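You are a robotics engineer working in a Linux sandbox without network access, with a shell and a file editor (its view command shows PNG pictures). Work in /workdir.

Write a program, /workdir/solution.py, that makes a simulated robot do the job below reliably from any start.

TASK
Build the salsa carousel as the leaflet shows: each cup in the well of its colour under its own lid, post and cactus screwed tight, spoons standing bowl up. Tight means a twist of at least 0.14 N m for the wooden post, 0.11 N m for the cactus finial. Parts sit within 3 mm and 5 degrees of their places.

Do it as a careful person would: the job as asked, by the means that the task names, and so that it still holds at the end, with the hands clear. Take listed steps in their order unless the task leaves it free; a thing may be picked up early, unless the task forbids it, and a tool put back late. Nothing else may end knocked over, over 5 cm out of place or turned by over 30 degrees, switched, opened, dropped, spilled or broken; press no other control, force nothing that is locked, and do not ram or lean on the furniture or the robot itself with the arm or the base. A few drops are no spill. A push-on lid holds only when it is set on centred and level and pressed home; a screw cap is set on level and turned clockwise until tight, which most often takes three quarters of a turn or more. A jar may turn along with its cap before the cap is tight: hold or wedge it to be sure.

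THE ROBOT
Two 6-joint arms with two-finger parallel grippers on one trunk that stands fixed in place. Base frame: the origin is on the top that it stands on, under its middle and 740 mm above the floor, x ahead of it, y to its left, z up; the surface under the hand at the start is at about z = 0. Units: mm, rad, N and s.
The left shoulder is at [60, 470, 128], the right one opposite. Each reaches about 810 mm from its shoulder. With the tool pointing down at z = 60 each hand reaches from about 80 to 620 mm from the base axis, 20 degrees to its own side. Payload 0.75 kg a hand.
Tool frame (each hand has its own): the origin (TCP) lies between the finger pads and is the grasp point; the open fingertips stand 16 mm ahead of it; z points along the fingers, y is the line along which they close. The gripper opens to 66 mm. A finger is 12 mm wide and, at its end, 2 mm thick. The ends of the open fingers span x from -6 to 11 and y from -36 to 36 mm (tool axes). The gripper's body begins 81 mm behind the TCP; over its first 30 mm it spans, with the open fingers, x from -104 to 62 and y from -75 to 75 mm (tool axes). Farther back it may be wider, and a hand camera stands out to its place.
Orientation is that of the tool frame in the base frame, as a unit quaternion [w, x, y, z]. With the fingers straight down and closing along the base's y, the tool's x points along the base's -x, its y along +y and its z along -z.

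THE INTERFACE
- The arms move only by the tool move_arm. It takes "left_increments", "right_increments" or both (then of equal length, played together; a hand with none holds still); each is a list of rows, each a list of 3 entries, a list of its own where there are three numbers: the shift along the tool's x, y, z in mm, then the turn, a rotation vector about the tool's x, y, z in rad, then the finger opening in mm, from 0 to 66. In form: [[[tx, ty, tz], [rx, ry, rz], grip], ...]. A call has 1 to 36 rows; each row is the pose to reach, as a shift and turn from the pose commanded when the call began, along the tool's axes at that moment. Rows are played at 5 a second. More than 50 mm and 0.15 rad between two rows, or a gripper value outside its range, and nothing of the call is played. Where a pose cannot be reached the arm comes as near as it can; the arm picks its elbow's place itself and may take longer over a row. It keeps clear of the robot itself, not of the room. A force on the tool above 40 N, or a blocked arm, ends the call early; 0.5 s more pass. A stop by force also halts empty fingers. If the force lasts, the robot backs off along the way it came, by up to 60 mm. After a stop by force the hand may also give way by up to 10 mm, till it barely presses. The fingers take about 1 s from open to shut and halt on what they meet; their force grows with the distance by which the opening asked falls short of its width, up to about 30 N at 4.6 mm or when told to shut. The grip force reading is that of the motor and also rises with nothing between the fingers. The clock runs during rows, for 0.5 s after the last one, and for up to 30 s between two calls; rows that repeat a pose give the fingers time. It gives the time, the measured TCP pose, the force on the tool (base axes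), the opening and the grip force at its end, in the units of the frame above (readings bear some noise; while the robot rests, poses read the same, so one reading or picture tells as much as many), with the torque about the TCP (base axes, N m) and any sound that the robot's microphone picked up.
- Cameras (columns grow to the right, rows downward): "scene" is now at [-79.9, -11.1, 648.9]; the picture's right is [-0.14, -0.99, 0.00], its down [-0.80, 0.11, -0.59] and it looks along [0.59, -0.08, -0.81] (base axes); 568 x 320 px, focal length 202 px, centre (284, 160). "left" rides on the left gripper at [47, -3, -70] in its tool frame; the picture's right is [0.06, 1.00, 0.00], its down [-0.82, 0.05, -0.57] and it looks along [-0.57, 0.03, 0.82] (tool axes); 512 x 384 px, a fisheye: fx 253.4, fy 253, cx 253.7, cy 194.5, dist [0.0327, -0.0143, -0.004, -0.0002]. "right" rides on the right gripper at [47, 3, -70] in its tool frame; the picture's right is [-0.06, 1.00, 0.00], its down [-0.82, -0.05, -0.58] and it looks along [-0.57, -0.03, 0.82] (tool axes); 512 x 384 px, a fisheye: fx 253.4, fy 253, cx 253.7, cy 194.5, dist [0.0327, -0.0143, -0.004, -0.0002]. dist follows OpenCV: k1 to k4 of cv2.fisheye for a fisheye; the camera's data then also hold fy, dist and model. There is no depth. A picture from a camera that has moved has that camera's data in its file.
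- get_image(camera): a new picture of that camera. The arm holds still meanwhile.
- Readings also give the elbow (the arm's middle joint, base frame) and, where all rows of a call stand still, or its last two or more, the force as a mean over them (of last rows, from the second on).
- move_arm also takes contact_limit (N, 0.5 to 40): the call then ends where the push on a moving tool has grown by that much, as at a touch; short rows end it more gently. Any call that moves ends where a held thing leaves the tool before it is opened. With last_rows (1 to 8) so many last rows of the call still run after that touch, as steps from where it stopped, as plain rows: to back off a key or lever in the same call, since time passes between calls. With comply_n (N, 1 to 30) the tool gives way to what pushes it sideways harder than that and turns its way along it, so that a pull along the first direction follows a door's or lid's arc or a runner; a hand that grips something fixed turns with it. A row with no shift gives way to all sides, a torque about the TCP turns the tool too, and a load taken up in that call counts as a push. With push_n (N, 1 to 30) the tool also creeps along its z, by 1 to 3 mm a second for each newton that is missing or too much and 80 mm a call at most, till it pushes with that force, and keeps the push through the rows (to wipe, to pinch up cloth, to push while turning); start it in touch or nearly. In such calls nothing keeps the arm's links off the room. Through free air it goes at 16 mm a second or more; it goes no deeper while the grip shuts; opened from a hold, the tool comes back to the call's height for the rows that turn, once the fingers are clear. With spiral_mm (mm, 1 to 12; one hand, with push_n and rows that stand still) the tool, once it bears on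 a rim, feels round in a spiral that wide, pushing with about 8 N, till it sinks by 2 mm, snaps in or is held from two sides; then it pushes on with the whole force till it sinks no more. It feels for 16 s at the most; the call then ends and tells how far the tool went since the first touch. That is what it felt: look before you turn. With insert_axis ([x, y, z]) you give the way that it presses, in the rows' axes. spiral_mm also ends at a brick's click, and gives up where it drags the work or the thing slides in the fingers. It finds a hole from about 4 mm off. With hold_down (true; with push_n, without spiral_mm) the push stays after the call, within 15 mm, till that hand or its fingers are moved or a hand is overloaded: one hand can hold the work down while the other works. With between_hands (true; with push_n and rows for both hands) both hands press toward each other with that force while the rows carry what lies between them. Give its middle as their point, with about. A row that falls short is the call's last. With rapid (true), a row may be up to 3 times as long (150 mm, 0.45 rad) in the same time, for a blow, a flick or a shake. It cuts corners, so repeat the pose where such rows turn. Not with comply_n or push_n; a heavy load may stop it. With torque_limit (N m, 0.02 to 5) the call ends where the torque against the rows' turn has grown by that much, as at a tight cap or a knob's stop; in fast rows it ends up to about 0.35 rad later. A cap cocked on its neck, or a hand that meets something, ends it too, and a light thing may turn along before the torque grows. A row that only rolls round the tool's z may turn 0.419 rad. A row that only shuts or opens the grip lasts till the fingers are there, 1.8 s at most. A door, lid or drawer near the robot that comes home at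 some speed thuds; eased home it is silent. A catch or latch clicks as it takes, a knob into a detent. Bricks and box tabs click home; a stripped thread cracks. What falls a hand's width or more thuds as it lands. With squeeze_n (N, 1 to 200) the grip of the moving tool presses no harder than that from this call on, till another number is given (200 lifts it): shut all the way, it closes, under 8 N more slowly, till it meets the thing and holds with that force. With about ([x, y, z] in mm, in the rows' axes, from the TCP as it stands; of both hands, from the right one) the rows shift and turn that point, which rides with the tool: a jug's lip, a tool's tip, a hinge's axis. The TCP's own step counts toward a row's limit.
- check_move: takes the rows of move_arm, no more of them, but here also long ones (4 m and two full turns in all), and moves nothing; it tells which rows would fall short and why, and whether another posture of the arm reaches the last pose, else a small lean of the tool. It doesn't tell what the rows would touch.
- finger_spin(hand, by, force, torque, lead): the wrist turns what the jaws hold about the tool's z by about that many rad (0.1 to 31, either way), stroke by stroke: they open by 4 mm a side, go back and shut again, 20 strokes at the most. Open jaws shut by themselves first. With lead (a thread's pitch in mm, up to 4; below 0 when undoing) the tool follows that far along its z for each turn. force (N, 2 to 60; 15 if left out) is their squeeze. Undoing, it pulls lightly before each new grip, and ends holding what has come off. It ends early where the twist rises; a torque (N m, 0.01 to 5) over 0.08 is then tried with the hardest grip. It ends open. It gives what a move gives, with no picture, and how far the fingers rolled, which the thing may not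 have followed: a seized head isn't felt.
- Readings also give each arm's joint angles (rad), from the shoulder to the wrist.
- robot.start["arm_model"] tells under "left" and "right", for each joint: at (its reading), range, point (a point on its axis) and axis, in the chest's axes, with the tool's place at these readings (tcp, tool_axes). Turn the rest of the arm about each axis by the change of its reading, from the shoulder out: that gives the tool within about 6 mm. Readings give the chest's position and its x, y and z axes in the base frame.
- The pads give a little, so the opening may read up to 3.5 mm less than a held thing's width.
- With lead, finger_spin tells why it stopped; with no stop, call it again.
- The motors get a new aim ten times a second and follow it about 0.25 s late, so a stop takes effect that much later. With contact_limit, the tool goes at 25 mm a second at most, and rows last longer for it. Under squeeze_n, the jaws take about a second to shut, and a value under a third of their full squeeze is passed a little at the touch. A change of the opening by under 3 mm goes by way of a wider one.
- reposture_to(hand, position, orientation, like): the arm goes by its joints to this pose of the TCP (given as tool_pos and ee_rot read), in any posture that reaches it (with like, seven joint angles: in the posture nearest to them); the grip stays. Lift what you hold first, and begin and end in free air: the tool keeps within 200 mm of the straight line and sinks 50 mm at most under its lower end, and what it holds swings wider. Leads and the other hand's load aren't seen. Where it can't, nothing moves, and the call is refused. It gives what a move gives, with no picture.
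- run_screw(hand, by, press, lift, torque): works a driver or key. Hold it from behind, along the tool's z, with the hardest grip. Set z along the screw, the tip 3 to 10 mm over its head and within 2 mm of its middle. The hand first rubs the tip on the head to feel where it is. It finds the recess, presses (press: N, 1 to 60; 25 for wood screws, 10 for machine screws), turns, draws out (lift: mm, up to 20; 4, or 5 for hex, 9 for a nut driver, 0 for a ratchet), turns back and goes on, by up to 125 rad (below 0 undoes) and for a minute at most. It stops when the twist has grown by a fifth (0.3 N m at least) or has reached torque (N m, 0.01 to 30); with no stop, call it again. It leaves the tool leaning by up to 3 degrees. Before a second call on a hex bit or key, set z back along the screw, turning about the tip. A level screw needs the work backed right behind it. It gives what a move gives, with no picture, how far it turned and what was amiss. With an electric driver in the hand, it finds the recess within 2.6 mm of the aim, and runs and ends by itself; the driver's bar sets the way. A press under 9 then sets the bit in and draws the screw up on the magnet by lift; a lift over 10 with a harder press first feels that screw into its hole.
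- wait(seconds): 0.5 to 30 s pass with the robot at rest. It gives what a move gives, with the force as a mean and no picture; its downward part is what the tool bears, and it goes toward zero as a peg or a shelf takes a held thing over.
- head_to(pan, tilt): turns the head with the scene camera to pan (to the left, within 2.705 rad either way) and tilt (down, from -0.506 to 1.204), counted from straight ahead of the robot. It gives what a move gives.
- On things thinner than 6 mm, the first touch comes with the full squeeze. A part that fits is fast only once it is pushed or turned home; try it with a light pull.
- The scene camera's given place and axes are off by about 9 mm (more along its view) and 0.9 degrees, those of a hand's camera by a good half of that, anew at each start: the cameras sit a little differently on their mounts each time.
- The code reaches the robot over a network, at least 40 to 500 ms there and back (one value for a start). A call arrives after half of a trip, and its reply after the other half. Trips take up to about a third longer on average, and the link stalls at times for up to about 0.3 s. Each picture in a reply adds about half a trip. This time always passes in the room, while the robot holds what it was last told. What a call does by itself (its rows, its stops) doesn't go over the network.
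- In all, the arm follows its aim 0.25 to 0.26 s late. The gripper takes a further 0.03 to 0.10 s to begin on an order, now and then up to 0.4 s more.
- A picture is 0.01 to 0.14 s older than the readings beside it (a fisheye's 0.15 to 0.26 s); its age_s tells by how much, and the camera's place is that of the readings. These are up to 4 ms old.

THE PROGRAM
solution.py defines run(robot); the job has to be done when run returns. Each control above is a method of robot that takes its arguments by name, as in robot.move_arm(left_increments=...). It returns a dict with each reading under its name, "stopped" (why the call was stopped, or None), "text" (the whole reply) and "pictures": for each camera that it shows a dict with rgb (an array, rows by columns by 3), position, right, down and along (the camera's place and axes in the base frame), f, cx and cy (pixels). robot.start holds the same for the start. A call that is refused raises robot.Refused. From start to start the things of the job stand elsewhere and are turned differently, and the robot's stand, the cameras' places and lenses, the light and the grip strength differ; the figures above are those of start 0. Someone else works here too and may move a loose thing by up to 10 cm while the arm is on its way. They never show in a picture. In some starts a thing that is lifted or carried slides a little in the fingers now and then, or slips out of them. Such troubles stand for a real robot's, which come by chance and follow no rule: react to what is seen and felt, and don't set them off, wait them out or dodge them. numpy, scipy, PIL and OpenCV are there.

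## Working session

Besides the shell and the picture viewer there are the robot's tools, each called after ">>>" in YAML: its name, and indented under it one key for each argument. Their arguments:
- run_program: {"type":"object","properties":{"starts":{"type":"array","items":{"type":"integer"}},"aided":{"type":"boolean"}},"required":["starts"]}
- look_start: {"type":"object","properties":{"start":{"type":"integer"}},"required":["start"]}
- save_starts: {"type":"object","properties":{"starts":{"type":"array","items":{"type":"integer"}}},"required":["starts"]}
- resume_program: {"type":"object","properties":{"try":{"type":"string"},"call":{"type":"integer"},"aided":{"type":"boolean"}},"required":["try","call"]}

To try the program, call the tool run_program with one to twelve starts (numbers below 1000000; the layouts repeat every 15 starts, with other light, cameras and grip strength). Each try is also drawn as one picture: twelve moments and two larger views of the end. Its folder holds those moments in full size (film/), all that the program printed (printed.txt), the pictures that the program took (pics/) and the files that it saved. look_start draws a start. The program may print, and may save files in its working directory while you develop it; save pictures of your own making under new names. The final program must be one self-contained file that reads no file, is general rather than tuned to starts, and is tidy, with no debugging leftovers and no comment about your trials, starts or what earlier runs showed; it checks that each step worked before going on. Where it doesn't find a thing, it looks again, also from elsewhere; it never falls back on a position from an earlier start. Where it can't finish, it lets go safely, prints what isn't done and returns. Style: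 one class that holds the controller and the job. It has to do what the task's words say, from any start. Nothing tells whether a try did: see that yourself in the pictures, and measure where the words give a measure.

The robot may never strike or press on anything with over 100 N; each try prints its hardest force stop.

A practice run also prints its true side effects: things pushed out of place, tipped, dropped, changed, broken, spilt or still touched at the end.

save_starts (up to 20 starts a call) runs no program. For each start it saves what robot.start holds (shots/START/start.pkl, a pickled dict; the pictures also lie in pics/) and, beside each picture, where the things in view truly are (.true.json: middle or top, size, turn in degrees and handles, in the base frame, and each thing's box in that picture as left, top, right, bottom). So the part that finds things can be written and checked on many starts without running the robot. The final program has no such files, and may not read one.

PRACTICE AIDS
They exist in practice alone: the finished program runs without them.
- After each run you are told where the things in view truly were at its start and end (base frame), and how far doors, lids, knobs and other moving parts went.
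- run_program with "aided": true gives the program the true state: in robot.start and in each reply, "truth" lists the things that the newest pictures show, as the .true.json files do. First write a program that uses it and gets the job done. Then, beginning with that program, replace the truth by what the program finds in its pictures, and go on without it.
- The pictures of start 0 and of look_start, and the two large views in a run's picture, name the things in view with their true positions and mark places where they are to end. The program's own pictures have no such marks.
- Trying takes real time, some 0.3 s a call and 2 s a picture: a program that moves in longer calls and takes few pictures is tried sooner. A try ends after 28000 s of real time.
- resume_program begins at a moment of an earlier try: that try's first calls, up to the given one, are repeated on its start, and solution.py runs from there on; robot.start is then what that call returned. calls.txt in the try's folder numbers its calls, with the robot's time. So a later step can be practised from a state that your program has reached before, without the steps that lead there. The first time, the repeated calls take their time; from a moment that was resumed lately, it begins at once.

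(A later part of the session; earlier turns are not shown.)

```bash
cd /workdir/dev; cat p7_job.py
```

```text
    # ----- Knowing where things are

    def middle(self, thing):
        return apply(self.place(thing), thing.body.middle)

    def doubt(self, thing):
        thing.marker.confirmed, thing.astray = False, True

    def lose(self, thing):
        if not thing.marker.confirmed:
            thing.refuted.append(self.place(thing))
        self.doubt(thing)
        thing.found, thing.seat, thing.tight = False, None, False

    def spot(self, arm, thing):
        """Looks for a thing at its known place. Tells whether it shows, or None if it is hidden.

        What fails to show twice in a row is lost, and is looked for wherever else the hand's camera sees.
        If what carries it does not show either, it is that which has been moved.
        """
        if self.look(arm, thing.marker) or thing.marker.seen is None:
            return thing.marker.seen
        root = self.lineage(thing)[-1]
        lost = root if thing in (root, root.marker) or self.observe(arm.view, root.marker, [5]) is False else thing
        if self.captive(lost):
            return None
        if lost.marker.confirmed or not lost.astray:
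            self.doubt(lost)
            return False
        self.lose(lost)
        if self.search(arm.view, lost) and not self.observe(arm.view, lost.marker):
            self.lose(lost)
        return lost.found

    def visit(self, thing):
        """Has a close look at a thing, and more if it is hidden or turns out to be elsewhere."""
        for attempt in range(4):
            point = self.middle(thing)
            arm = self.hover(point, 150, attempt > 0)
            if arm is None:
                break
            if self.spot(arm, thing) and np.linalg.norm(self.middle(thing) - point) < 20 + 30 * (not thing.astray):
                return True
            if not all(link.found for link in self.lineage(thing)):
                return False
        self.lose(thing)
        return False

    def search_views(self, last):
        """Pictures of the table: by hand where a thing was last, by the head, and by hand all over."""
        grid = sorted((np.array([x, y, 0]) for x in (120, 300, 480) for y in range(-500, 501, 200)),
                      key=lambda point: np.linalg.norm(point - last))
        for number, point in enumerate([last * [1, 1, 0], *grid]):
            arm = self.hover(point, 210)
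            if arm:
                yield self.photograph(arm)
            for pan, tilt in HEAD_ANGLES if number == 0 else ():
                self.park()
                self.read(self.robot.head_to(pan=pan, tilt=tilt))
                yield self.photograph()

    def tour(self):
        """Has a close look at every thing that is not known for sure, which also teaches how the arms err."""
        for thing in self.things.values():
            if thing.found and not thing.marker.confirmed and thing.name != "leaflet" and (thing.astray or not thing.parent):
                self.visit(thing)
        for thing in self.things.values():
            if not thing.found and not any(self.search(view, thing, 0.35) and self.visit(thing)
                                           for view in self.search_views(self.middle(thing))):
                thing.refuted.clear()
                raise RuntimeError(f"the {thing.name} cannot be found")

    def inspect(self):
        """Makes sure that the loose things on the turntable still sit in their places."""
        loose = [thing for thing in self.things.values() if thing.seat is not None and thing.host not in ON_AXIS]
        left = [thing for thing in loose if not any(other.parent is thing for other in loose)]
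        while left:
            thing = left.pop()
            if self.visit(thing) and not self.sits(thing, thing.seat):
                thing.seat = None
            left = [other for other in left if not (other.seen and self.sits(other, other.seat))]
        self.unchecked = False

    # ----- Choosing grasps

    def best_grasp(self, thing, families, sequel, lift=30):
        """The arm and grasp that take a thing most easily, counting the cost of the sequel. None if none does.

        Round a thing that leans, grasps are turned a little toward the plumb one, in which the pads close level.
        """
        where, best, options = self.place(thing), SimpleNamespace(cost=np.inf), []
        solids = self.surroundings(self.lineage(thing) + self.touching(thing, where))
        plumb, play = np.degrees(heading(where[2])), 8 * (np.hypot(*where[2, :2]) > 0.2)
        for family in families:
            for tilt, azimuth in product(family.tilts, family.azimuths):
                grasp = grasp_pose(family, azimuth + np.clip(wrap(plumb - azimuth, 180), -play, play), tilt)
                slant = lean_of(where @ grasp @ pose(rotation=DOWN))
                cost = max(slant, min(abs(tilt), 90)) / 15 + 10 * abs((where @ grasp)[2, 1])
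                options += [(cost + self.dice.uniform(0, 1.5 * self.setbacks), arm, family, grasp)
                            for arm in self.arms if slant < 100]
        for cost, arm, family, grasp in sorted(options, key=lambda option: option[0]):
            if cost + 0.5 >= best.cost:
                break
            cost += self.posture_cost(arm, approach(where @ grasp, family.way, lift), family.opening, *solids)
            if cost < best.cost:
                cost += sequel(arm, family, grasp)
            if cost < best.cost:
                best = SimpleNamespace(cost=cost, arm=arm, family=family, grasp=grasp, thing=thing)
        return best if best.cost < np.inf else None

    def seating(self, thing, host, seat, slack=0):
        """A function that tells, for a grasp, the cost and the best spin of the thing in this seat."""
        goals = {degrees: self.place(host) @ spin(degrees, apply(seat, thing.body.middle * UP)) @ seat
                 for degrees in (thing.spins if host else ROUND)}
        solids = self.surroundings(self.lineage(host) + self.touching(thing, goals[0]), [thing])
        entry, known = thing.entry if host else 0, {}

        def judge(arm, family, grasp):
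            costs = []
            for degrees, goal in goals.items():
                tool = goal @ grasp
                key = arm.name, family.width, *(tool.round(2) + 0).flat
                if key not in known:
                    known[key] = self.posture_cost(arm, approach(tool, family.way, entry + 22), family.width + 10,
                                                   *solids, slack)
                costs.append((known[key], degrees))
            return min(costs)

        return judge

    def plan_transfer(self, thing, host, seat, families=()):
        judge = self.seating(thing, host, seat)
        return self.best_grasp(thing, families or thing.grips, lambda *grasp: judge(*grasp)[0])

    def plan_sweep(self, thing, families, motions):
        """Plans a grasp with which the thing, and all on it, can be taken through these motions."""
        moving = [other for other in self.things.values() if thing in self.lineage(other)]
        solids = self.surroundings([], moving + self.lineage(thing))

        def sequel(arm, family, grasp):
            tools = [motion @ self.place(thing) @ grasp for motion in (np.eye(4), *motions)]
            return self.posture_cost(arm, tools[:-1] + approach(tools[-1], family.way), family.opening, *solids)

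        return self.best_grasp(thing, families, sequel, 0)

    # ----- Taking hold and letting go

    def reach_for(self, plan):
        """Brings the open fingers round a thing, looking on the way."""
        arm, thing, way = plan.arm, plan.thing, plan.family.way
        self.park(but=arm)
        planned = self.place(thing) @ plan.grasp
        self.travel(arm, self.joints_for(arm, planned @ pose(way[0])), plan.family.opening)
        sightings = []
        for number in range(5):
            sightings.append(self.spot(arm, thing))
            target = self.place(thing) @ plan.grasp
            if False in sightings or sightings == [None, None] or strides(planned, target, np.repeat([15, 0.3], 3)) > 1:
                raise RuntimeError(f"the {thing.name} does not show where it was")
            arm.family = plan.family
            if number == 0:
                self.slide(arm, target @ pose(way[1]))
            elif strides(arm.relative, target, np.repeat([1.2 + 0.3 * number, 0.035], 3)) < 1:
                return
            else:
                self.home_in(arm, target, 1.1, 1.1)
        if strides(arm.relative, target, np.repeat([3, 0.06], 3)) > 1:
            raise RuntimeError(f"the fingers do not get round the {thing.name}")

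    def close_on(self, plan):
        self.play(plan.arm, [], 0, rests=2)
        if not -7 < plan.arm.width - plan.family.width < 2.5:
            self.loosen(plan.thing, 5 * ON_TABLE)
            raise RuntimeError(f"the fingers did not close on the {plan.thing.name}")

    def pick(self, plan):
        arm, thing = plan.arm, plan.thing
        self.reach_for(plan)
        self.close_on(plan)
        thing.origin, thing.goal, thing.seat = (thing.parent, thing.relative), None, None
        thing.astray, thing.refuted = False, []
        self.attach(thing, arm)
        arm.held, arm.grasp = thing, plan.grasp
        self.loosen(thing, [1, 1, 0.5, 0.02, 0.03, 0.02], arm.relative @ pose(PAD))
        self.slide(arm, pose(30 * UP) @ arm.relative, step=6)
        self.loosen(arm, [0.3, 0.3, 1, 0.003, 0.003, 0.001])
        if self.check_hold(arm) is False and self.setbacks < 2:
            raise RuntimeError(f"the {thing.name} is not in the hand as it should be")

    def check_hold(self, arm, *others):
        """Measures how the thing lies in the hand. It may have slid or swung between the pads."""
        self.loosen(arm.held, [0.8, 0.2, 0.8, 0.008, 0.03, 0.008], arm.relative @ pose(PAD))
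        self.look(arm, arm.held, *others)
        if not self.holds(arm):
            raise RuntimeError(f"the {arm.held.name} has slipped out of the fingers")
        return arm.held.seen

    def holds(self, arm):
        return arm.width > arm.family.width - 8

    def withdraw(self, arm):
        """Opens the fingers and takes them out the way they came."""
        family, arm.family = arm.family, None
        self.play(arm, [], max(family.width + 10, min(arm.opening, family.opening)), rests=3)
        self.slide(arm, *[arm.relative @ pose(step) for step in family.way[::-1]])

    def let_go(self, arm, host):
        thing = arm.held
        self.relax(arm)
        self.attach(thing, host)
        self.loosen(thing, [1, 1, 2.5, 0.02, 0.02, 0.02])
        arm.held = None
        self.withdraw(arm)

    # ----- Setting things in their places

    def over(self, arm, host, seat, height):
        """The tool pose that holds its thing this high above a seat."""
        return pose(height * UP) @ self.place(host) @ seat @ inverse(arm.held.relative)

    def offset(self, thing, host, seat):
        """Where a thing is against a seat, and the angle by which it leans."""
        where, goal = self.place(thing), self.place(host) @ seat
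        return (where - goal)[:3, 3], np.arccos(min(where[:3, 2] @ goal[:3, 2], 1))

    def lower(self, arm, host, seat):
        """Lowers the held thing toward a seat till it bears on something. Gives the height left."""
        height = self.offset(arm.held, host, seat)[0][2]
        while True:
            height = max(height - 10, -2)
            self.slide(arm, self.over(arm, host, seat, height), step=3, free=False)
            left = self.offset(arm.held, host, seat)[0][2]
            if left - height > 4.5 or height == -2:
                return left

    def insert(self, arm, host, seat):
        """Lines the held thing up over a seat and lowers it in; if it catches, lines it up anew."""
        thing, entry = arm.held, arm.held.entry if host else 0
        cost, degrees = self.seating(thing, host, seat, 2)(arm, arm.family, inverse(thing.relative))
        if cost == np.inf:
            raise RuntimeError(f"the {thing.name} has swung too far in the hand")
        seat = spin(degrees, apply(seat, thing.body.middle * UP)) @ seat
        thing.goal, marker = (host, seat), [] if host is None else [self.lineage(host)[-1].marker]
        self.travel(arm, self.joints_for(arm, self.over(arm, host, seat, entry + 22)))
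        for _ in range(4):
            self.check_hold(arm, *marker)
            if marker and marker[0].seen is False and thing.name != "turntable":
                self.doubt(self.lineage(host)[-1])
                raise RuntimeError(f"the {marker[0].name} is not where it was")
            self.slide(arm, self.over(arm, host, seat, entry + 12), step=4)
            self.check_hold(arm)
            self.home_in(arm, self.over(arm, host, seat, entry + 3), 0.8, 2)
            if self.lower(arm, host, seat) < (entry - 2 if thing.twist and host else 2.5):
                return
            self.slide(arm, self.over(arm, host, seat, entry + 22), step=6)
        raise RuntimeError(f"the {thing.name} does not go into its place")

    def captive(self, thing):
        """Whether a thing is down on the spindle or well into its thread, where it cannot get away."""
        if thing.host not in ON_AXIS:
            return False
        shift = self.offset(thing, self.things[thing.host], thing.seats[0])[0]
        return np.hypot(*shift[:2]) < 6 and abs(shift[2]) < 3.5

    def sits(self, thing, seat):
        shift, lean = self.offset(thing, self.things[thing.host], seat)
        highest, steepest = (thing.entry - 1, 0.05) if thing.twist else (2.5, 0.075)
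        return self.captive(thing) or (np.hypot(*shift[:2]) < 2.7 and -3 < shift[2] < highest and lean < steepest)

    def confirm(self, arm, thing, seat):
        self.loosen(self.things["foot"], 0.7 * ON_TABLE)
        self.loosen(self.things["turntable"], [0, 0, 0, 0, 0, 0.015])
        if not (self.spot(arm, thing) or self.captive(thing) or self.visit(thing)) or not self.sits(thing, seat):
            raise RuntimeError(f"the {thing.name} does not sit in its place")
        self.settle(thing, seat)

    def settle(self, thing, seat):
        """Takes into the estimate that a seat holds its thing centred and upright."""
        self.attach(thing, self.things[thing.host])
        thing.seat, thing.astray = seat, False
        upright = pose(seat[:3, 3], align(thing.relative[:3, 2], UP) @ thing.relative[:3, :3])
        play, lean = (0.2 if thing.twist else 0.4, 0.003) if thing.host in ON_AXIS else (1.5, 0.01)
        self.tie(thing, self.things[thing.host], upright,
                 np.diag([1 / play, 1 / play, 0 if thing.twist else 1 / 0.3, 1 / lean, 1 / lean, 0]) ** 2)
        if thing.name == "turntable":
            thing.parent.marker = thing

    def put_back(self, arm):
        """Sets the held thing down where it was taken from."""
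        host, relative = arm.held.origin
        seat = pose(relative[:3, 3], (relative @ arm.grasp @ arm.held.relative)[:3, :3])
        self.travel(arm, self.joints_for(arm, self.over(arm, host, seat, 36)))
< truncated lines 294-305 >
...0).max(0) / 24 if for_both else abs(way - 220) / 40
        room = distances(solids, spots)
        merit = np.where(room > 38, np.minimum(room, thing.body.bound + 30) - strain, -np.inf)
        while merit.max() > -np.inf:
            spot = spots[merit.argmax()]
            merit[np.linalg.norm(spots - spot, axis=1) < 60] = -np.inf
            yield spot * [1, 1, 0]

    def grips_for_table(self, thing):
        return thing.righting_grips if thing.righting_grips and lean_of(self.place(thing)) > 60 else thing.grips

    def set_aside(self, thing, goal=None):
        """Puts a thing on a free spot, as upright as can be; if upright, then so that it can be taken on to a goal."""
        kept, where, families = (thing.parent, thing.relative), self.place(thing), self.grips_for_table(thing)
        if self.best_grasp(thing, families, lambda *_: 0) is None:
            return False
        now, twirl = lean_of(where), np.arctan2(*where[2, :2]) * (np.hypot(*where[2, :2]) > 0.2)
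        leans = [lean for lean in thing.leans if lean < max(now, thing.leans[0]) + 10]
        leans += [now] * int(now > leans[-1] + 10)
        for lean, spot in product(leans, islice(self.free_spots(thing, bool(goal)), 8)):
            seat = pose(spot) @ grounded(thing.body, turn([np.radians(lean), 0, 0]) @ turn_z(twirl))
            plan = self.plan_transfer(thing, None, seat, families) if now - lean < 125 else None
            if plan and goal and lean == 0:
                thing.parent, thing.relative = None, seat
                plan = self.plan_transfer(thing, *goal) and plan
                thing.parent, thing.relative = kept
            if plan:
                self.pick(plan)
                self.insert(plan.arm, None, seat)
                self.let_go(plan.arm, None)
                if 0 < lean < 60:
                    self.put(thing, None, pose(spot), [15, 15, 0.1, 0.001, 0.001, 0.01])
                self.spot(plan.arm, thing)
                return True
        return False

    def make_room(self, thing):
        """Sets aside a loose neighbour that hinders the hand in taking a thing. Tells whether there was one."""
        def cost():
            plan = self.best_grasp(thing, self.grips_for_table(thing), lambda *_: 0)
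            return plan.cost if plan else np.inf

        gaps = {name: np.linalg.norm(self.middle(other) - self.middle(thing)) for name, other in self.things.items()
                if other.grips and other.parent is None and other is not thing}
        for other in [self.things[name] for name in sorted(gaps, key=gaps.get) if gaps[name] < 170]:
            before, other.found = cost(), False
            after, other.found = cost(), True
            if after <= before - 2.5 and self.set_aside(other):
                return True
        return False

    # ----- Moving the carousel

    def clear_site(self, where):
        """Sets aside whatever lies where the turntable will stand over the foot."""
        for thing in self.things.values():
            if thing.grips and thing.parent is None and thing.name != "turntable":
                gap = np.linalg.norm((apply(self.place(thing), thing.body.points) - where[:3, 3])[:, :2], axis=1).min()
                if gap < 109 and not self.set_aside(thing):
                    raise RuntimeError(f"the {thing.name} cannot be taken out of the way")

    def choose_site(self):
        """Slides the foot if it stands too far off for an upright hand, or leaves no room for the turntable."""
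        foot = self.things["foot"]
        fixed = make_solids([*self.scene([thing for thing in self.things.values() if thing.grips or thing is foot]),
                             *self.stands()])
        rim = apply(self.place(foot), self.things["turntable"].body.points)

        def flaw(shift):
            reach = min(np.linalg.norm((self.place(foot)[:3, 3] + shift - arm.chain.points[0])[:2]) for arm in self.arms)
            return max(reach - SCREW_REACH, 1 - distances(fixed, rim + shift).min())

        if flaw(0) < 0:
            return
        shift = min(np.array(list(product(range(-120, 121, 8), range(-120, 121, 8), [0])), float),
                    key=lambda each: max(flaw(each), -10) + np.linalg.norm(each) / 20)
        self.clear_site(pose(shift) @ self.place(foot))
        plan = self.plan_sweep(foot, DRAG_GRIPS, [pose(shift)])
        if plan is None:
            raise RuntimeError("no grasp slides the foot nearer")
        self.reach_for(plan)
        self.close_on(plan)
        self.attach(foot, plan.arm)
        try:
            self.slide(plan.arm, pose(shift) @ plan.arm.relative, step=3, free=False)
            self.relax(plan.arm)
        finally:
            self.put(foot, None, pose(self.place(foot)[:3, 3] * [1, 1, 0]), [3, 3, 0.1, 0.001, 0.001, 0.01])
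        self.withdraw(plan.arm)
        self.spot(plan.arm, foot)

    def bearing(self, thing, seat):
        """By how many degrees the turntable must turn for a seat to face the arm nearest to a thing."""
        if thing.host in ON_AXIS:
            return 0.0
        centre = self.place(self.things["turntable"])[:3, 3]
        shoulder = min((arm.chain.points[0] for arm in self.arms), key=lambda point: np.linalg.norm(point - self.middle(thing)))
        outward = (self.place(self.things[thing.host]) @ seat)[:3, 3] - centre
        return np.degrees(wrap(heading(shoulder - centre) - heading(outward)))

    def crank(self, degrees):
        """Turns the turntable by up to this much, with a socket between the loosely shut fingers."""
        table = self.things["turntable"]
        centre = self.place(table)[:3, 3]
        for stroke in np.sign(degrees) * np.unique(np.minimum(abs(degrees), (25, 45, 70, 100)))[::-1]:
            plan = self.plan_sweep(table, CRANK_GRIPS, [spin(part * stroke, centre) for part in (0.25, 0.5, 0.75, 1)])
            if plan and (plan.cost < 9 or abs(stroke) <= 25):
                break
        else:
            raise RuntimeError("no grasp turns the turntable")
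        self.reach_for(plan)
        self.play(plan.arm, [], plan.family.width + 2.5, rests=2)
        centre, before = self.place(table)[:3, 3], plan.arm.relative
        try:
            self.orbit(plan.arm, centre, stroke, 4, rests=3)
        finally:
            turned = heading(apply(plan.arm.relative, PAD) - centre) - heading(apply(before, PAD) - centre)
            table.relative = table.relative @ spin(np.degrees(turned))
            self.loosen(table, [0.3, 0.3, 0, 0.002, 0.002, 0.03])
        self.withdraw(plan.arm)
        self.spot(plan.arm, table)

    # ----- The job

    def seat_for(self, thing):
        taken = [other.seat for other in self.things.values() if other.host == thing.host and other is not thing]
        return min((seat for seat in thing.seats if not any(seat is other for other in taken)),
                   key=lambda seat: (not self.sits(thing, seat), abs(self.bearing(thing, seat))))

    def fit(self, thing):
        """Takes a thing to its place, first turning the turntable, changing the grasp or making room if need be."""
        host, seat = self.things[thing.host], self.seat_for(thing)
        for attempt in range(9):
            if self.sits(thing, seat) and self.visit(thing) and self.sits(thing, seat):
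                return self.settle(thing, seat)
            self.tour()
            lean = lean_of(self.place(thing))
            plan = self.plan_transfer(thing, host, seat) if lean < 120 else None
            cost = plan.cost if plan else np.inf
            awkward = cost > 5.5 + abs(thing.grips[0].tilts[0]) / 15
            aboard = any(other.seat is not None for other in self.touching(thing, self.place(thing)))
            if awkward and lean < 120 and not aboard and abs(self.bearing(thing, seat)) > 20:
                self.crank(self.bearing(thing, seat))
            elif awkward and self.make_room(thing):
                continue
            elif (plan is None or (cost > 11 and lean > 60 and attempt < 4)) and self.set_aside(thing, (host, seat)):
                continue
            elif plan is None:
                break
            else:
                self.pick(plan)
                self.insert(plan.arm, host, seat)
                self.let_go(plan.arm, host)
                return self.confirm(plan.arm, thing, seat)
        thing.confirmed = False
        raise RuntimeError(f"no grasp takes the {thing.name} to its place")

    def roll(self, arm, degrees, step, **options):
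        """Rolls the wrist alone, clockwise as seen from above."""
        change = np.radians(degrees) * np.eye(6)[5] * np.sign(arm.chain.axes[5, 2])
        return self.play(arm, [arm.expected + part * change for part in eased(abs(degrees) / step + 0.01)], **options)

    def stroke(self, arm, degrees, twist):
        """Turns what is gripped clockwise by up to this much. Tells whether it resisted with more than the twist."""
        torque = f"{arm.name}_wrist_torque"
        for _ in range(2):
            reply = self.roll(arm, degrees / 2, 6, free=False, torque_limit=twist)
            if reply["stopped"] or reply[torque][2] > twist + 0.03:
                readings = [0.0, 0.0]
                while len(readings) < 18 and (len(readings) < 7 or np.mean(readings[-3:]) > twist):
                    readings.append(self.roll(arm, 1, 1, free=False)[torque][2])
                    if np.mean(readings[-3:]) > twist + 1.5 * WRIST_FRICTION:
                        return True
                return np.mean(readings[-8:]) > twist + WRIST_FRICTION
        return False

    def square_up(self, plan, start):
        """Rolls the open fingers back for a stroke and centres them on the thing. Gives the degrees of roll left."""
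        arm, thing = plan.arm, plan.thing
        back = np.degrees((arm.joints[5] - start) * np.sign(arm.chain.axes[5, 2]))
        askew = np.degrees(heading((inverse(self.place(thing)) @ arm.relative)[:3, 0]))
        ahead = (askew + back + 8) % 180 - 8 if len(thing.yaws) > 1 else 0
        self.roll(arm, ahead - back, 20)
        local = (inverse(self.place(thing)) @ arm.relative)[:3, :3]
        self.home_in(arm, self.place(thing) @ pose(plan.grasp[:3, 3], align(local[:, 2], -UP) @ local), 1.7, 2.2)
        return 180 - ahead

    def tighten(self, thing):
        """Screws a thing down, half a turn a stroke, till it resists with more than its twist."""
        centre, host = self.place(thing)[:3, 3], self.things[thing.host]
        plan = self.plan_sweep(thing, thing.screw_grips, [spin(-degrees, centre) for degrees in range(30, 181, 30)])
        if plan is None:
            raise RuntimeError(f"no grasp turns the {thing.name}")
        self.reach_for(plan)
        arm, start = plan.arm, plan.arm.joints[5]
        for _ in range(18):
            if not self.sits(thing, thing.seat):
                thing.seat = None
                raise RuntimeError(f"the {thing.name} sits askew on its thread")
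            self.settle(thing, thing.seat)
            degrees = self.square_up(plan, start)
            self.close_on(plan)
            before = arm.joints[5]
            resists = self.stroke(arm, degrees, thing.twist)
            jammed = resists and self.offset(thing, host, thing.seat)[0][2] > 4.5
            if jammed:
                self.roll(arm, -np.degrees(abs(arm.joints[5] - start)), 6)
            self.relax(arm)
            thing.relative = thing.relative @ spin(np.degrees((before - arm.joints[5]) * np.sign(arm.chain.axes[5, 2])))
            self.loosen(thing, [0.1, 0.1, 0.7, 0.003, 0.003, 0.06 + 0.1 * resists])
            self.loosen(self.things["foot"], 0.3 * ON_TABLE)
            self.play(arm, [], plan.family.opening, rests=4)
            self.look(arm, thing)
            if resists and not jammed:
                self.settle(thing, thing.seat)
                thing.tight = True
                return self.withdraw(arm)
        raise RuntimeError(f"the {thing.name} does not get tight")

    def note_fall(self, arm):
        """A thing that fell right over its old or its new place is looked for there first."""
        thing, arm.held, self.unchecked = arm.held, None, True
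        self.attach(thing, None)
        self.lose(thing)
        for host, seat in filter(None, (thing.origin, thing.goal)):
            if np.hypot(*self.offset(thing, host, seat)[0][:2]) < 10:
                self.put(thing, host, seat, [4, 4, 2, 0.08, 0.08, 0.2])

    def recover(self):
        """Puts back whatever is held and takes the hands out of the way."""
        for arm in self.arms:
            if arm.held:
                self.play(arm, [], rests=6)
                if self.holds(arm):
                    self.put_back(arm)
                else:
                    self.note_fall(arm)
            if arm.family:
                self.withdraw(arm)

    def persist(self, step):
        """Carries out a step, setting things right and trying again after each setback. Tells whether it worked."""
        for self.setbacks in range(9):
            try:
                self.recover()
                step()
                return True
            except (RuntimeError, ValueError, cv2.error, self.robot.Refused) as trouble:
                print(f"Setback: {trouble}.")
        return False

    def undone(self):
        return [thing for stage in STAGES for thing in self.things.values()
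                if thing.name.endswith(stage) and (thing.seat is None or (thing.twist and not thing.tight))]

    def advance(self):
        """Does one of the things that are left to do, in the leaflet's order."""
        self.tour()
        if self.unchecked:
            self.inspect()
            self.tour()
        if not self.undone():
            return
        stage = self.undone()[0].name.split()[-1]
        thing = min((each for each in self.undone() if each.name.endswith(stage)),
                    key=lambda each: (not each.astray, abs(self.bearing(each, self.seat_for(each)))))
        if stage in ("ring", "turntable"):
            self.choose_site()
        if stage == "turntable":
            self.clear_site(self.place(self.things["foot"]))
        if thing.seat is None:
            self.fit(thing)
        if thing.twist:
            self.tighten(thing)
        self.unchecked = not self.undone()

    def prepare(self):
        for arm in self.arms:
            self.calibrate_camera(arm)
            self.travel(arm, self.parking(arm), MAX_OPENING)
        self.survey()

    def build(self):
        going = self.persist(self.prepare)
        for _ in range(2 * len(self.things)):
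            going = going and (self.undone() or self.unchecked) and self.persist(self.advance)
        if not self.persist(self.park):
            for arm in self.arms:
                self.play(arm, [], MAX_OPENING, rests=6)
        left = ", ".join(thing.name for thing in self.undone())
        print(f"Not done: {left}." if left else "The carousel is built.")


def run(robot):
    CarouselBuilder(robot).build()
```

```bash
cd /workdir/dev; sed -n 290,310p p7_job.py; cat p4_parts.py
```

```text
        """Sets the held thing down where it was taken from."""
        host, relative = arm.held.origin
        seat = pose(relative[:3, 3], (relative @ arm.grasp @ arm.held.relative)[:3, :3])
        self.travel(arm, self.joints_for(arm, self.over(arm, host, seat, 36)))
        self.home_in(arm, self.over(arm, host, seat, 27), 0.8, 2)
        self.lower(arm, host, seat)
        self.let_go(arm, host)

    def free_spots(self, thing, for_both):
        """Roomy spots on the table: within easy reach of both arms, or else a short way from the thing."""
        foot = self.place(self.things["foot"])
        solids = make_solids([*self.scene([thing]), *self.stands(), (self.things["turntable"].body, foot)])
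        spots = np.array(list(product(range(140, 441, 20), range(-440, 441, 20), [8])), float)
        stretch = np.array([np.linalg.norm(spots - arm.chain.points[0], axis=1) for arm in self.arms])
        way = np.linalg.norm(spots - self.middle(thing), axis=1)
        strain = abs(stretch - 380).max(0) / 24 if for_both else abs(way - 220) / 40
        room = distances(solids, spots)
        merit = np.where(room > 38, np.minimum(room, thing.body.bound + 30) - strain, -np.inf)
        while merit.max() > -np.inf:
            spot = spots[merit.argmax()]
            merit[np.linalg.norm(spots - spot, axis=1) < 60] = -np.inf

# ---------------------------------------------------------------------------------------------
# The things on the table, and how they are held. Angles here are in degrees.

ROUND = range(0, 360, 15)
TILTS = (0, 12, -12, 24, -24, 36, -36, 48, -48, 60, -60, 75, -75, 90, -90)
ALL_TILTS = range(-180, 180, 12)
FROM_BEHIND = ((0, 0, -60), (0, 0, -24))
ON_TABLE = np.array([1, 1, 0, 0, 0, 0.0])
HEAD_ANGLES = [(0, 1.0), (0.6, 1.0), (-0.6, 1.0), (0, 0.8), (0, 1.2)]
TRAVEL_ROOM = 24.0
SCREW_REACH = 525.0  # How far from its shoulder an upright hand can still turn the cactus.
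WRIST_FRICTION = 0.06  # At most this much of the twist that is read, in N m, is not on the thread.
ON_AXIS = ("foot", "post")  # What sits on these sits on the spindle or a thread.
STAGES = ("ring", "turntable", "collar", "cup", "lid", "post", "cactus", "spoon")


def grip(height, width, tilts, azimuths=ROUND, way=FROM_BEHIND, pad=PAD, axis=np.eye(4), opening=None):
    """A family of grasps with the pads at this height on an axis. The way in is given in the tool's axes."""
    return SimpleNamespace(centre=axis @ pose(height * UP), width=width, tilts=tilts, azimuths=azimuths, way=way,
                           pad=np.array(pad), opening=opening or min(width + 20, MAX_OPENING))


def screw_grips(height, width):
    """Upright grasps, entered from the side, in which the wrist's roll alone turns the thing."""
    return [grip(height, width, (0,), ROUND, ((50 * side, 0, -20), (22 * side, 0, -10)), (0, 0, PAD[2]), opening=62)
            for side in (1, -1)]


def grasp_pose(family, azimuth, tilt):
    return family.centre @ pose(rotation=spin(azimuth)[:3, :3] @ turn([0, -np.radians(tilt), 0]) @ DOWN) @ pose(-family.pad)


def spin(degrees, centre=(0, 0, 0)):
    """A turn about an upright axis."""
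    return pose(centre, turn_z(np.radians(degrees))) @ pose(-np.array(centre))


def approach(tool, way, lift=0.0):
    """A tool pose, the poses by which the fingers come and go, and the pose that much higher."""
    return [tool, *[tool @ pose(step) for step in way], *([pose(lift * UP) @ tool] if lift else [])]


CRANK_GRIPS = [grip(17, 21, TILTS[:11], (60, 75, 90, 105, 120, 240, 255, 270, 285, 300), axis=socket, opening=34)
               for socket in SOCKETS]
DRAG_GRIPS = [grip(32, 12, TILTS[:7], way=((0, 0, -80), (0, 0, -45)))]


def describe(name, body, colour, yaws=(0,), pitches=(), grips=(), host=None, seats=(), entry=0.0, spins=ROUND,
             leans=(0,), righting_grips=(), twist=0.0, screw_grips=(), looks=()):
    """Yaws: upright turns that look different. Pitches: ways to lie. Seats: its places on its host, which it
    enters from that far above, turned by any of the spins. Leans: how it may be let go on the table, best first.
    Twist: what makes it tight, in N m. Looks: the bodies that it may show, if not just its own."""
    looks = looks or [body]
    return dict(locals())


def inventory():
    """The things in the order in which they are looked for."""
    half_turn = range(0, 180, 15)
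    yield describe("turntable", turntable_body(), "wood", ROUND, (), [grip(21, 36, TILTS[:5])], "foot", [pose(22 * UP)], 55)
    yield describe("foot", FOOT, "iron")
    yield describe("rack", RACK, "pine", half_turn)
    yield describe("peg block", PEG_BLOCK, "pine", half_turn)
    yield describe("leaflet", leaflet_body(), "print", range(-20, 21, 5))
    for colour, well in zip(WELL_COLOURS, WELLS):
        yield describe(f"{colour} lid", lid_body(colour), colour, (0,), (139,), [grip(20, 14, TILTS)], f"{colour} cup",
                       [pose(40 * UP)], 5, leans=(0, 30, 55), righting_grips=[grip(6, 55.4, ALL_TILTS)])
        yield describe(f"{colour} cup", cup_body(colour), colour, (0,), (90, 180), [grip(35, 55.4, TILTS)], "turntable",
                       [pose(well)], 5, leans=(0, 15, 90), righting_grips=[grip(32, 55.4, ALL_TILTS)])
    yield describe("cactus", cactus_body(0), "green", half_turn, (90,),
                   [grip(42, 15.8, TILTS, (0, 180)), grip(42, 48, TILTS[:7], (90, 270)),
                    grip(42, 47, TILTS[5:], (75, 90, 105, 255, 270, 285), pad=PAD - 2.5 * UP)],
                   "post", [pose(74.5 * UP)], 9, leans=(0, 90), twist=0.11, screw_grips=screw_grips(18, 15.8),
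                   looks=[cactus_body(1), cactus_body(-1)])
    yield describe("post", POSTS[0], "wood", (0,), (90,), [grip(58, 23, TILTS[:7]), *[grip(z, 23, TILTS[7:]) for z in (50, 34)]],
                   "foot", [pose(65 * UP)], 12, leans=(0, 90), twist=0.14, screw_grips=screw_grips(36, 23), looks=POSTS[1:])
    for name, looks, colour, width, height in (("ring", RINGS, "white", 54, 14), ("collar", COLLARS, "brass", 28, 56)):
        yield describe(name, looks[0], colour, (0,), (), [grip(4.7, width, TILTS[:1]), grip(6.5, width, TILTS[1:9])],
                       "foot", [pose(height * UP)], 77 - height, looks=looks)
    for ordinal in ("first", "second", "third", "fourth"):
        yield describe(f"{ordinal} spoon", SPOON, "teal", half_turn[::3], (90,), [grip(52, 10.8, (36, *TILTS[7:]))],
                       "turntable", SOCKETS, 24, (0, 180), leans=(90,))


def grounded(body, rotation):
    """The pose in which a body, turned like this, touches the table with its middle over the origin."""
    return pose(-np.r_[rotation[:2] @ body.middle, (body.points @ rotation[2]).min()], rotation)


def stances(thing, fallen):
    """Poses in which a thing can rest on the table."""
    angles = [(yaw, 0) for yaw in thing.marker.yaws]
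    angles += [(yaw, pitch) for pitch in thing.pitches * fallen for yaw in (ROUND if pitch < 180 else [0])]
    return [grounded(thing.body, turn_z(np.radians(yaw)) @ turn([np.radians(pitch), 0, 0])) for yaw, pitch in angles]


def lean_of(matrix):
    return np.degrees(np.arccos(np.clip(matrix[2, 2], -1, 1)))
```

```bash
cd /workdir/dev; cat p5_est.py
```

```text
class CarouselBuilder:
    """Keeps one joint estimate of arms, cameras and things, and builds the carousel by it.

    The estimate is a tree of nodes with a common covariance. A node's parent is the table (None),
    the arm that carries it or the thing that it sits on.
    """

    def __init__(self, robot):
        self.robot, self.nodes, self.covariance = robot, [], np.zeros((0, 0))
        self.neck = self.add_node("neck", None, np.eye(4), np.zeros(6))
        self.head = self.add_node("scene", self.neck, np.eye(4), [6, 6, 9, 0.01, 0.01, 0.01])
        self.arms = [self.add_arm(name, robot.start) for name in ("left", "right")]
        self.things = {details["name"]: self.add_thing(details) for details in inventory()}
        self.spoons = [thing for thing in self.things.values() if thing.body is SPOON]
        self.dice, self.setbacks, self.unchecked = np.random.default_rng(0), 0, False
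        self.read(robot.start)

    # ----- The estimate

    def add_node(self, name, parent, relative, sigma, chain=None, **details):
        first = len(self.covariance)
        self.covariance = block_diag(self.covariance, np.diag(np.square(sigma)))
        self.nodes.append(SimpleNamespace(name=name, parent=parent, relative=relative, chain=chain,
                                          slots=slice(first, len(self.covariance)), **details))
        return self.nodes[-1]

    def add_arm(self, name, start):
        model = start["arm_model"][name]
        chain, joints = make_chain(model, np.array(start["chest position"])), np.array(model["at"])[JOINTS]
        arm = self.add_node(name, None, forward(chain, joints)[0], ERROR_SIGMA, chain, error=NO_ERROR.copy(),
                            joints=joints, command=joints, expected=joints, sense=np.zeros(6), opening=MAX_OPENING,
                            held=None, family=None, grasp=None, view=None, jacobian=None)
        arm.mount = inverse(arm.relative) @ make_view(start["pictures"][name]).pose
        arm.camera = self.add_node(name, arm, arm.mount, [5, 5, 5, 0.008, 0.008, 0.008])
        return arm

    def add_thing(self, details):
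        thing = self.add_node(parent=None, relative=np.eye(4), sigma=np.zeros(6), found=False, confirmed=False, seen=None,
                              seat=None, tight=False, astray=False, refuted=[], origin=None, goal=None, **details)
        thing.marker = thing
        return thing

    def place(self, node):
        return np.eye(4) if node is None else self.place(node.parent) @ node.relative

    def lineage(self, node):
        return [] if node is None else [node, *self.lineage(node.parent)]

    def sensitivity(self, node, other):
        """How errors in the estimate move a node against another, as a twist about the first."""
        about, jacobian = self.place(node)[:3, 3], np.zeros((6, len(self.covariance)))
        for sign, link in [(1, link) for link in self.lineage(node)] + [(-1, link) for link in self.lineage(other)]:
            where = self.place(link)
            if link.chain and link.jacobian is None:
                link.jacobian = error_jacobian(link.chain, link.joints, link.error)
            own = link.jacobian if link.chain else np.kron(np.eye(2), where[:3, :3])
            jacobian[:, link.slots] += sign * np.vstack([own[:3] - skew(about - where[:3, 3]) @ own[3:], own[3:]])
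        return jacobian

    def spread(self, node, other):
        jacobian = self.sensitivity(node, other)
        return jacobian @ self.covariance @ jacobian.T

    def tie(self, node, other, measured, information, pull=0):
        """Iterated Kalman update by a measured pose of one node in the frame of another."""
        total = np.zeros(len(self.covariance))
        for _ in range(2):
            jacobian = self.sensitivity(node, other)
            miss = twist_between(self.place(node), self.place(other) @ measured) + jacobian @ total
            cross = self.covariance @ jacobian.T
            gain = cross @ np.linalg.inv(np.eye(6) + information @ jacobian @ cross)
            step = gain @ (information @ miss + pull) - total
            total += step
            for each in self.nodes:
                if each.chain:
                    each.error = each.error + step[each.slots]
                    each.relative = forward(each.chain, each.joints, each.error)[0]
                    each.jacobian = each.jacobian if abs(step[each.slots][OFFSETS]).max() < 0.003 else None
                else:
                    each.relative = each.relative @ pose(step[each.slots][:3], turn(step[each.slots][3:]))
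        self.covariance -= gain @ information @ cross.T
        self.covariance = (self.covariance + self.covariance.T) / 2

    def attach(self, node, parent):
        where, change = self.place(node), np.eye(len(self.covariance))
        change[node.slots] = np.kron(np.eye(2), where[:3, :3].T) @ self.sensitivity(node, parent)
        node.parent, node.relative = parent, inverse(self.place(parent)) @ where
        self.covariance = change @ self.covariance @ change.T

    def loosen(self, node, sigma, frame=None):
        """Allows for a movement of the node by about this twist, in a frame's axes or else the base's."""
        if node.chain:
            slots, effect = slice(node.slots.start + DRIFT.start, node.slots.stop), np.eye(6)
        else:
            frame = inverse(self.place(node)) @ (pose(self.place(node)[:3, 3]) if frame is None else frame)
            slots, effect = node.slots, np.kron(np.eye(2), frame[:3, :3])
            effect[:3, 3:] = skew(frame[:3, 3]) @ frame[:3, :3]
        self.covariance[slots, slots] += effect @ np.diag(np.square(sigma)) @ effect.T

    def put(self, thing, parent, relative, sigma):
        """Forgets all that was known about where a thing is."""
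        self.covariance[thing.slots], self.covariance[:, thing.slots] = 0, 0
        thing.parent, thing.relative, thing.found, thing.confirmed = parent, relative, True, False
        self.loosen(thing, sigma)

    def set_joints(self, arm, joints):
        """The arm's small, unmodelled error fades and builds up anew as it moves."""
        moved = twist_between(arm.relative, forward(arm.chain, joints, arm.error)[0])
        kept = np.exp(-np.linalg.norm(moved * [1, 1, 1, 150, 150, 150]) / 150)
        drift = slice(arm.slots.start + DRIFT.start, arm.slots.stop)
        arm.error[DRIFT] *= kept
        self.covariance[drift] *= kept
        self.covariance[:, drift] *= kept
        self.loosen(arm, DRIFT_SIGMA * np.sqrt(1 - kept ** 2))
        arm.joints, arm.relative = joints, forward(arm.chain, joints, arm.error)[0]
        arm.jacobian = arm.jacobian if kept > 0.98 else None

    def read(self, reply):
        for arm in self.arms:
            rotation = Rotation.from_quat(np.roll(reply[f"{arm.name}_ee_rot"], -1)).as_matrix()
            self.set_joints(arm, refine_joints(arm.chain, np.array(reply[f"{arm.name}_joint angles"])[JOINTS],
                                               pose(reply[f"{arm.name}_tool_pos"], rotation), 0.00035, 0.001))
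            arm.width = reply[f"{arm.name}_gripper_width"]
        return reply

    def scene(self, but=()):
        return [(thing.body, self.place(thing)) for thing in self.things.values() if thing.found and thing not in but]

    def limbs(self, arm):
        points = forward(arm.chain, arm.joints, arm.error)[1]
        return [(HAND, arm.relative), *[(LINK, pose(points[a], align(UP, unit(points[b] - points[a]))))
                                        for a, b in ((1, 2), (2, 4))]]

    def stands(self):
        return [(MAST, np.eye(4)), *[(ARM_BASE, pose(arm.chain.points[0] * [1, 1, 0])) for arm in self.arms]]

    # ----- Looking

    def photograph(self, arm=None):
        """A picture by an arm's camera, or by the head's, with the robot left out of it."""
        camera = arm.camera if arm else self.head
        view = make_view(self.robot.get_image(camera=camera.name)["pictures"][camera.name])
        if arm:
            self.set_joints(arm, refine_joints(arm.chain, arm.joints, view.pose @ inverse(arm.mount), 0.003, 0.0002))
        else:
            self.neck.relative = view.pose
        view.camera, view.pose = camera, self.place(camera)
        for hull in FINGER_HULLS if arm else ():
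            for finger in on_fingers(hull, arm.width):
                blind_out(view, apply(arm.relative, finger), 3)
        for body, where in self.stands() + [limb for other in self.arms if other is not arm for limb in self.limbs(other)]:
            for piece in body.pieces:
                blind_out(view, apply(where, rim_points(piece)), 1)
        develop(view)
        return view

    def fit_fingers(self, arm):
        view = make_view(self.robot.get_image(camera=arm.name)["pictures"][arm.name])
        develop(view)
        view.pose = self.place(arm.camera)
        spread = self.spread(arm, arm.camera) + np.diag([0.3] * 3 + [0.002] * 3) ** 2
        fits = [fit_pose(view, lambda where: finger_edges(view, where, arm.width), arm.relative @ pose(guess), spread,
                         coarse) for guess in product([0], (-6, 0, 6), (-10, 0, 10)) for coarse in ((7,), (18, 12, 7))]
        return max(fits, key=lambda fit: fit.share)

    def calibrate_camera(self, arm):
        """Finds how the camera sits on the hand, once the fingers' outline agrees at two openings."""
        mounts = []
        for number, opening in enumerate((66, 36, 52, 28, 60, 42, 66, 32)):
            if number > 2:
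                self.travel(arm, self.parking(arm) + [0, 0, 0, 0, 0.4, (number - 5) * 0.9])
            self.play(arm, [], opening, rests=4)
            fit = self.fit_fingers(arm)
            if fit.share > 0.5:
                mounts.append(inverse(fit.pose) @ self.place(arm.camera))
                if any(np.linalg.norm((mount - mounts[-1])[:3, 3]) < 1 for mount in mounts[:-1]):
                    self.accept(arm, arm.camera, fit, np.diag([0.15] * 3 + [0.002] * 3) ** 2)
                    return
        raise RuntimeError(f"the {arm.name} camera does not make out the fingers")

    def accept(self, node, camera, fit, floor):
        """Takes a fitted pose into the estimate, trusting it no further than the shapes are true."""
        damping = np.linalg.inv(np.eye(6) + fit.information @ floor)
        information, pull = damping @ fit.information, damping @ fit.pull
        measured, miss = inverse(self.place(camera)) @ fit.pose, twist_between(self.place(node), fit.pose)
        surprise = miss @ np.linalg.solve(np.eye(6) + information @ self.spread(node, camera), information @ miss)
        if surprise > 25 and not node.chain:
            resting = node.parent is None and self.place(node)[2, 2] > 0.99
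            self.loosen(node, abs(miss) * ([1, 1, 0, 0, 0, 1] if resting else 1))
            if camera.parent.chain and node.parent is not camera.parent:
                self.loosen(camera.parent, 2 * DRIFT_SIGMA)
        self.tie(node, camera, measured, information, pull)
        return surprise

    def masked(self, view, thing):
        """The view without the other things. One that has gone astray may show in front of them by its colour."""
        view, colour = copy(view), thing.marker.colour
        showing, alike = (likeness(view.tint, colour) > 0.45) & thing.astray, likeness(TINTS, colour) > 0.35
        for other in self.things.values():
            if other.found and thing not in self.lineage(other):
                for piece in other.body.pieces:
                    distinct = other.name != "leaflet" and not alike[piece.material].any()
                    blind_out(view, apply(self.place(other), rim_points(piece)), 0, showing & distinct)
        return view

    def observe(self, view, thing, doubts=(1.0,)):
        """Measures a thing where it should be, give or take the doubts in mm. None if it is not in view."""
        view.pose, where = self.place(view.camera), self.place(thing)
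        sight = apply(where, thing.body.middle) - view.pose[:3, 3]
        pixel, along = np.linalg.norm(sight) / view.focal[0], np.outer(unit(sight), unit(sight))
        if visible(view, project(view, apply(where, thing.body.points))).mean() < 0.2:
            return None
        others, fit = self.scene(but=[thing]), None
        for doubt in doubts:
            spread = self.spread(thing, view.camera) + np.diag(np.repeat([doubt, 0.02 * doubt], 3)) ** 2
            blur = np.sqrt(np.linalg.eigvalsh((np.eye(3) - along) @ spread[:3, :3] @ (np.eye(3) - along))[-1])
            guesses = [(where, spread)]
            if blur > 4 * pixel and unit(sight)[2] < -0.4 and thing.parent is None:
                score, shift = match_template(self.masked(view, thing), self.with_riders(thing, where), 3 * blur)
                known = block_diag((4 * pixel) ** 2 * (np.eye(3) + 15 * along), np.eye(3))
                if score > 0.3:
                    guesses.insert(0, (pose(shift) @ where, np.linalg.inv(np.linalg.inv(spread) + np.linalg.inv(known))))
            for guess in guesses:
                for body in thing.looks if fit is None or fit.share < 0.78 else ():
                    trial = fit_pose(view, lambda at: body_edges(view, body, at, others), *guess)
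                    fit = trial if fit is None or trial.share > fit.share + 0.08 else fit
            if fit.share > 0.78:
                break
        if fit.information is None:
            return None
        if fit.share < (0.42 if thing.astray and thing.parent is None else 0.5):
            return False
        coarseness = 0.25 * pixel / thing.body.bound
        self.accept(thing, view.camera, fit, block_diag(
            (0.1 + 0.3 * pixel) ** 2 * np.eye(3) + (coarseness + 0.003) ** 2 * sight @ sight * along,
            (coarseness + 0.004) ** 2 * np.eye(3)))
        thing.confirmed |= view.camera is not self.head and (lean_of(where) < 30 or pixel < 1.1)
        return True

    def with_riders(self, thing, where):
        """The thing at this pose, with all that sits on it."""
        change = where @ inverse(self.place(thing))
        return [(thing.body, where)] + [(other.body, change @ self.place(other)) for other in self.things.values()
                                        if thing in self.lineage(other.parent)]

    def look(self, arm, *wanted):
        """Measures all that is near a hand's camera. Tells whether the wanted things are where they should be."""
        view = self.photograph(arm)
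        sizes = {name: thing.body.bound / np.linalg.norm(apply(self.place(thing), thing.body.middle) - view.pose[:3, 3])
                 for name, thing in self.things.items() if thing.found and name != "leaflet"}
        for name in sorted(sizes, key=sizes.get, reverse=True):
            thing = self.things[name]
            near = np.linalg.norm(self.place(thing)[:3, 3] - view.pose[:3, 3]) < (300 if thing.confirmed else 400)
            thing.seen = self.observe(view, thing, (1, 5)) if thing in wanted else self.observe(view, thing) if near else None
        arm.view = view
        return all(thing.seen for thing in wanted)

    def search(self, view, thing, least=0.5):
        """Looks for a thing all over the table. One that has gone astray may lie, or rest on others."""
        view, solids = self.masked(view, thing), make_solids([*self.scene([thing]), *self.stands()])
        marker, options = thing.marker, stances(thing, thing.astray or thing.twist > 0)
        best, middle = (least, None), apply(inverse(self.place(thing)) @ self.place(marker), marker.body.middle)
        for spot in colour_spots(view, marker.colour, min(thing.body.bound, 60), min(middle[2], 100), 5 + 15 // len(options)):
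            for stance, height in product(options, (0, 35, 70) if thing.astray and thing.grips else (0,)):
                centre = at_height(view, project(view, spot), min(apply(stance, middle)[2], 100) + height)
                if height and distances(solids, np.array([[*centre[:2], height]]))[0] > 20:
                    continue
                where, shift = pose((*(centre - apply(stance, middle))[:2], height)) @ stance, None
                for reach in (0.8 * thing.body.bound, 40):
                    if shift is None or np.linalg.norm(shift) > 40:
                        score, shift = match_template(view, self.with_riders(thing, where), reach)
                        where = pose(shift) @ where
                score -= 0.3 * any(strides(where, each, np.repeat([20, 0.4], 3)) < 1 for each in thing.refuted)
                score -= 0.04 * (lean_of(stance) > 1) + height / 1000 + 0.07 * np.sqrt(off_table(view, apply(where, middle)))
                if score > best[0]:
                    best = score, where
        if best[1] is None:
            return False
        where = pose(match_template(view, self.with_riders(thing, best[1]), 10)[1]) @ best[1]
        if thing.astray and thing.grips and distances(solids, apply(where, thing.body.points)).min() < 8:
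            self.put(thing, None, where, [20, 20, 12, 0.3, 0.3, 0.3])
        elif lean_of(where) > 1:
            self.put(thing, None, where, [20, 20, 3, 0.25, 0.25, 0.3])
            self.bed_down(thing)
        else:
            self.put(thing, None, where, [20, 20, 0.1, 0.001, 0.001, 0.2 if len(marker.yaws) > 1 else 0.01])
        return True

    def bed_down(self, thing):
        """Takes into the estimate that both ends of a thing on its side touch the table."""
        where, upper = self.place(thing), thing.body.points[:, 2] > thing.body.middle[2]
        if abs(lean_of(where) - 90) < 10:
            ends = np.array([min(apply(where, thing.body.points[half]), key=UP.dot) for half in (upper, ~upper)])
            rise = np.hstack([[UP, UP], np.cross(ends - where[:3, 3], UP)])
            self.tie(thing, None, where, 2 * rise.T @ rise, -2 * rise.T @ ends[:, 2])

    def survey(self):
        """Finds the things with the head's camera, from several angles if need be."""
        for spoon, hole in zip(self.spoons, RACK_HOLES):
            self.put(spoon, self.things["rack"], hole, [0.5, 0.5, 0.5, 0.03, 0.03, 0.1])
            spoon.found = False
        for pan, tilt in HEAD_ANGLES:
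            missing = [thing for thing in self.things.values() if not thing.found and thing not in self.spoons]
            if not missing:
                break
            self.read(self.robot.head_to(pan=pan, tilt=tilt))
            view = self.photograph()
            for least, thing in product((0.75, 0.5, 0.35), missing):
                if not thing.found and self.search(view, thing, 0.4 if thing.name == "leaflet" else least):
                    self.observe(view, thing, [0])
                for spoon in self.spoons:
                    spoon.found = self.things["rack"].found
```

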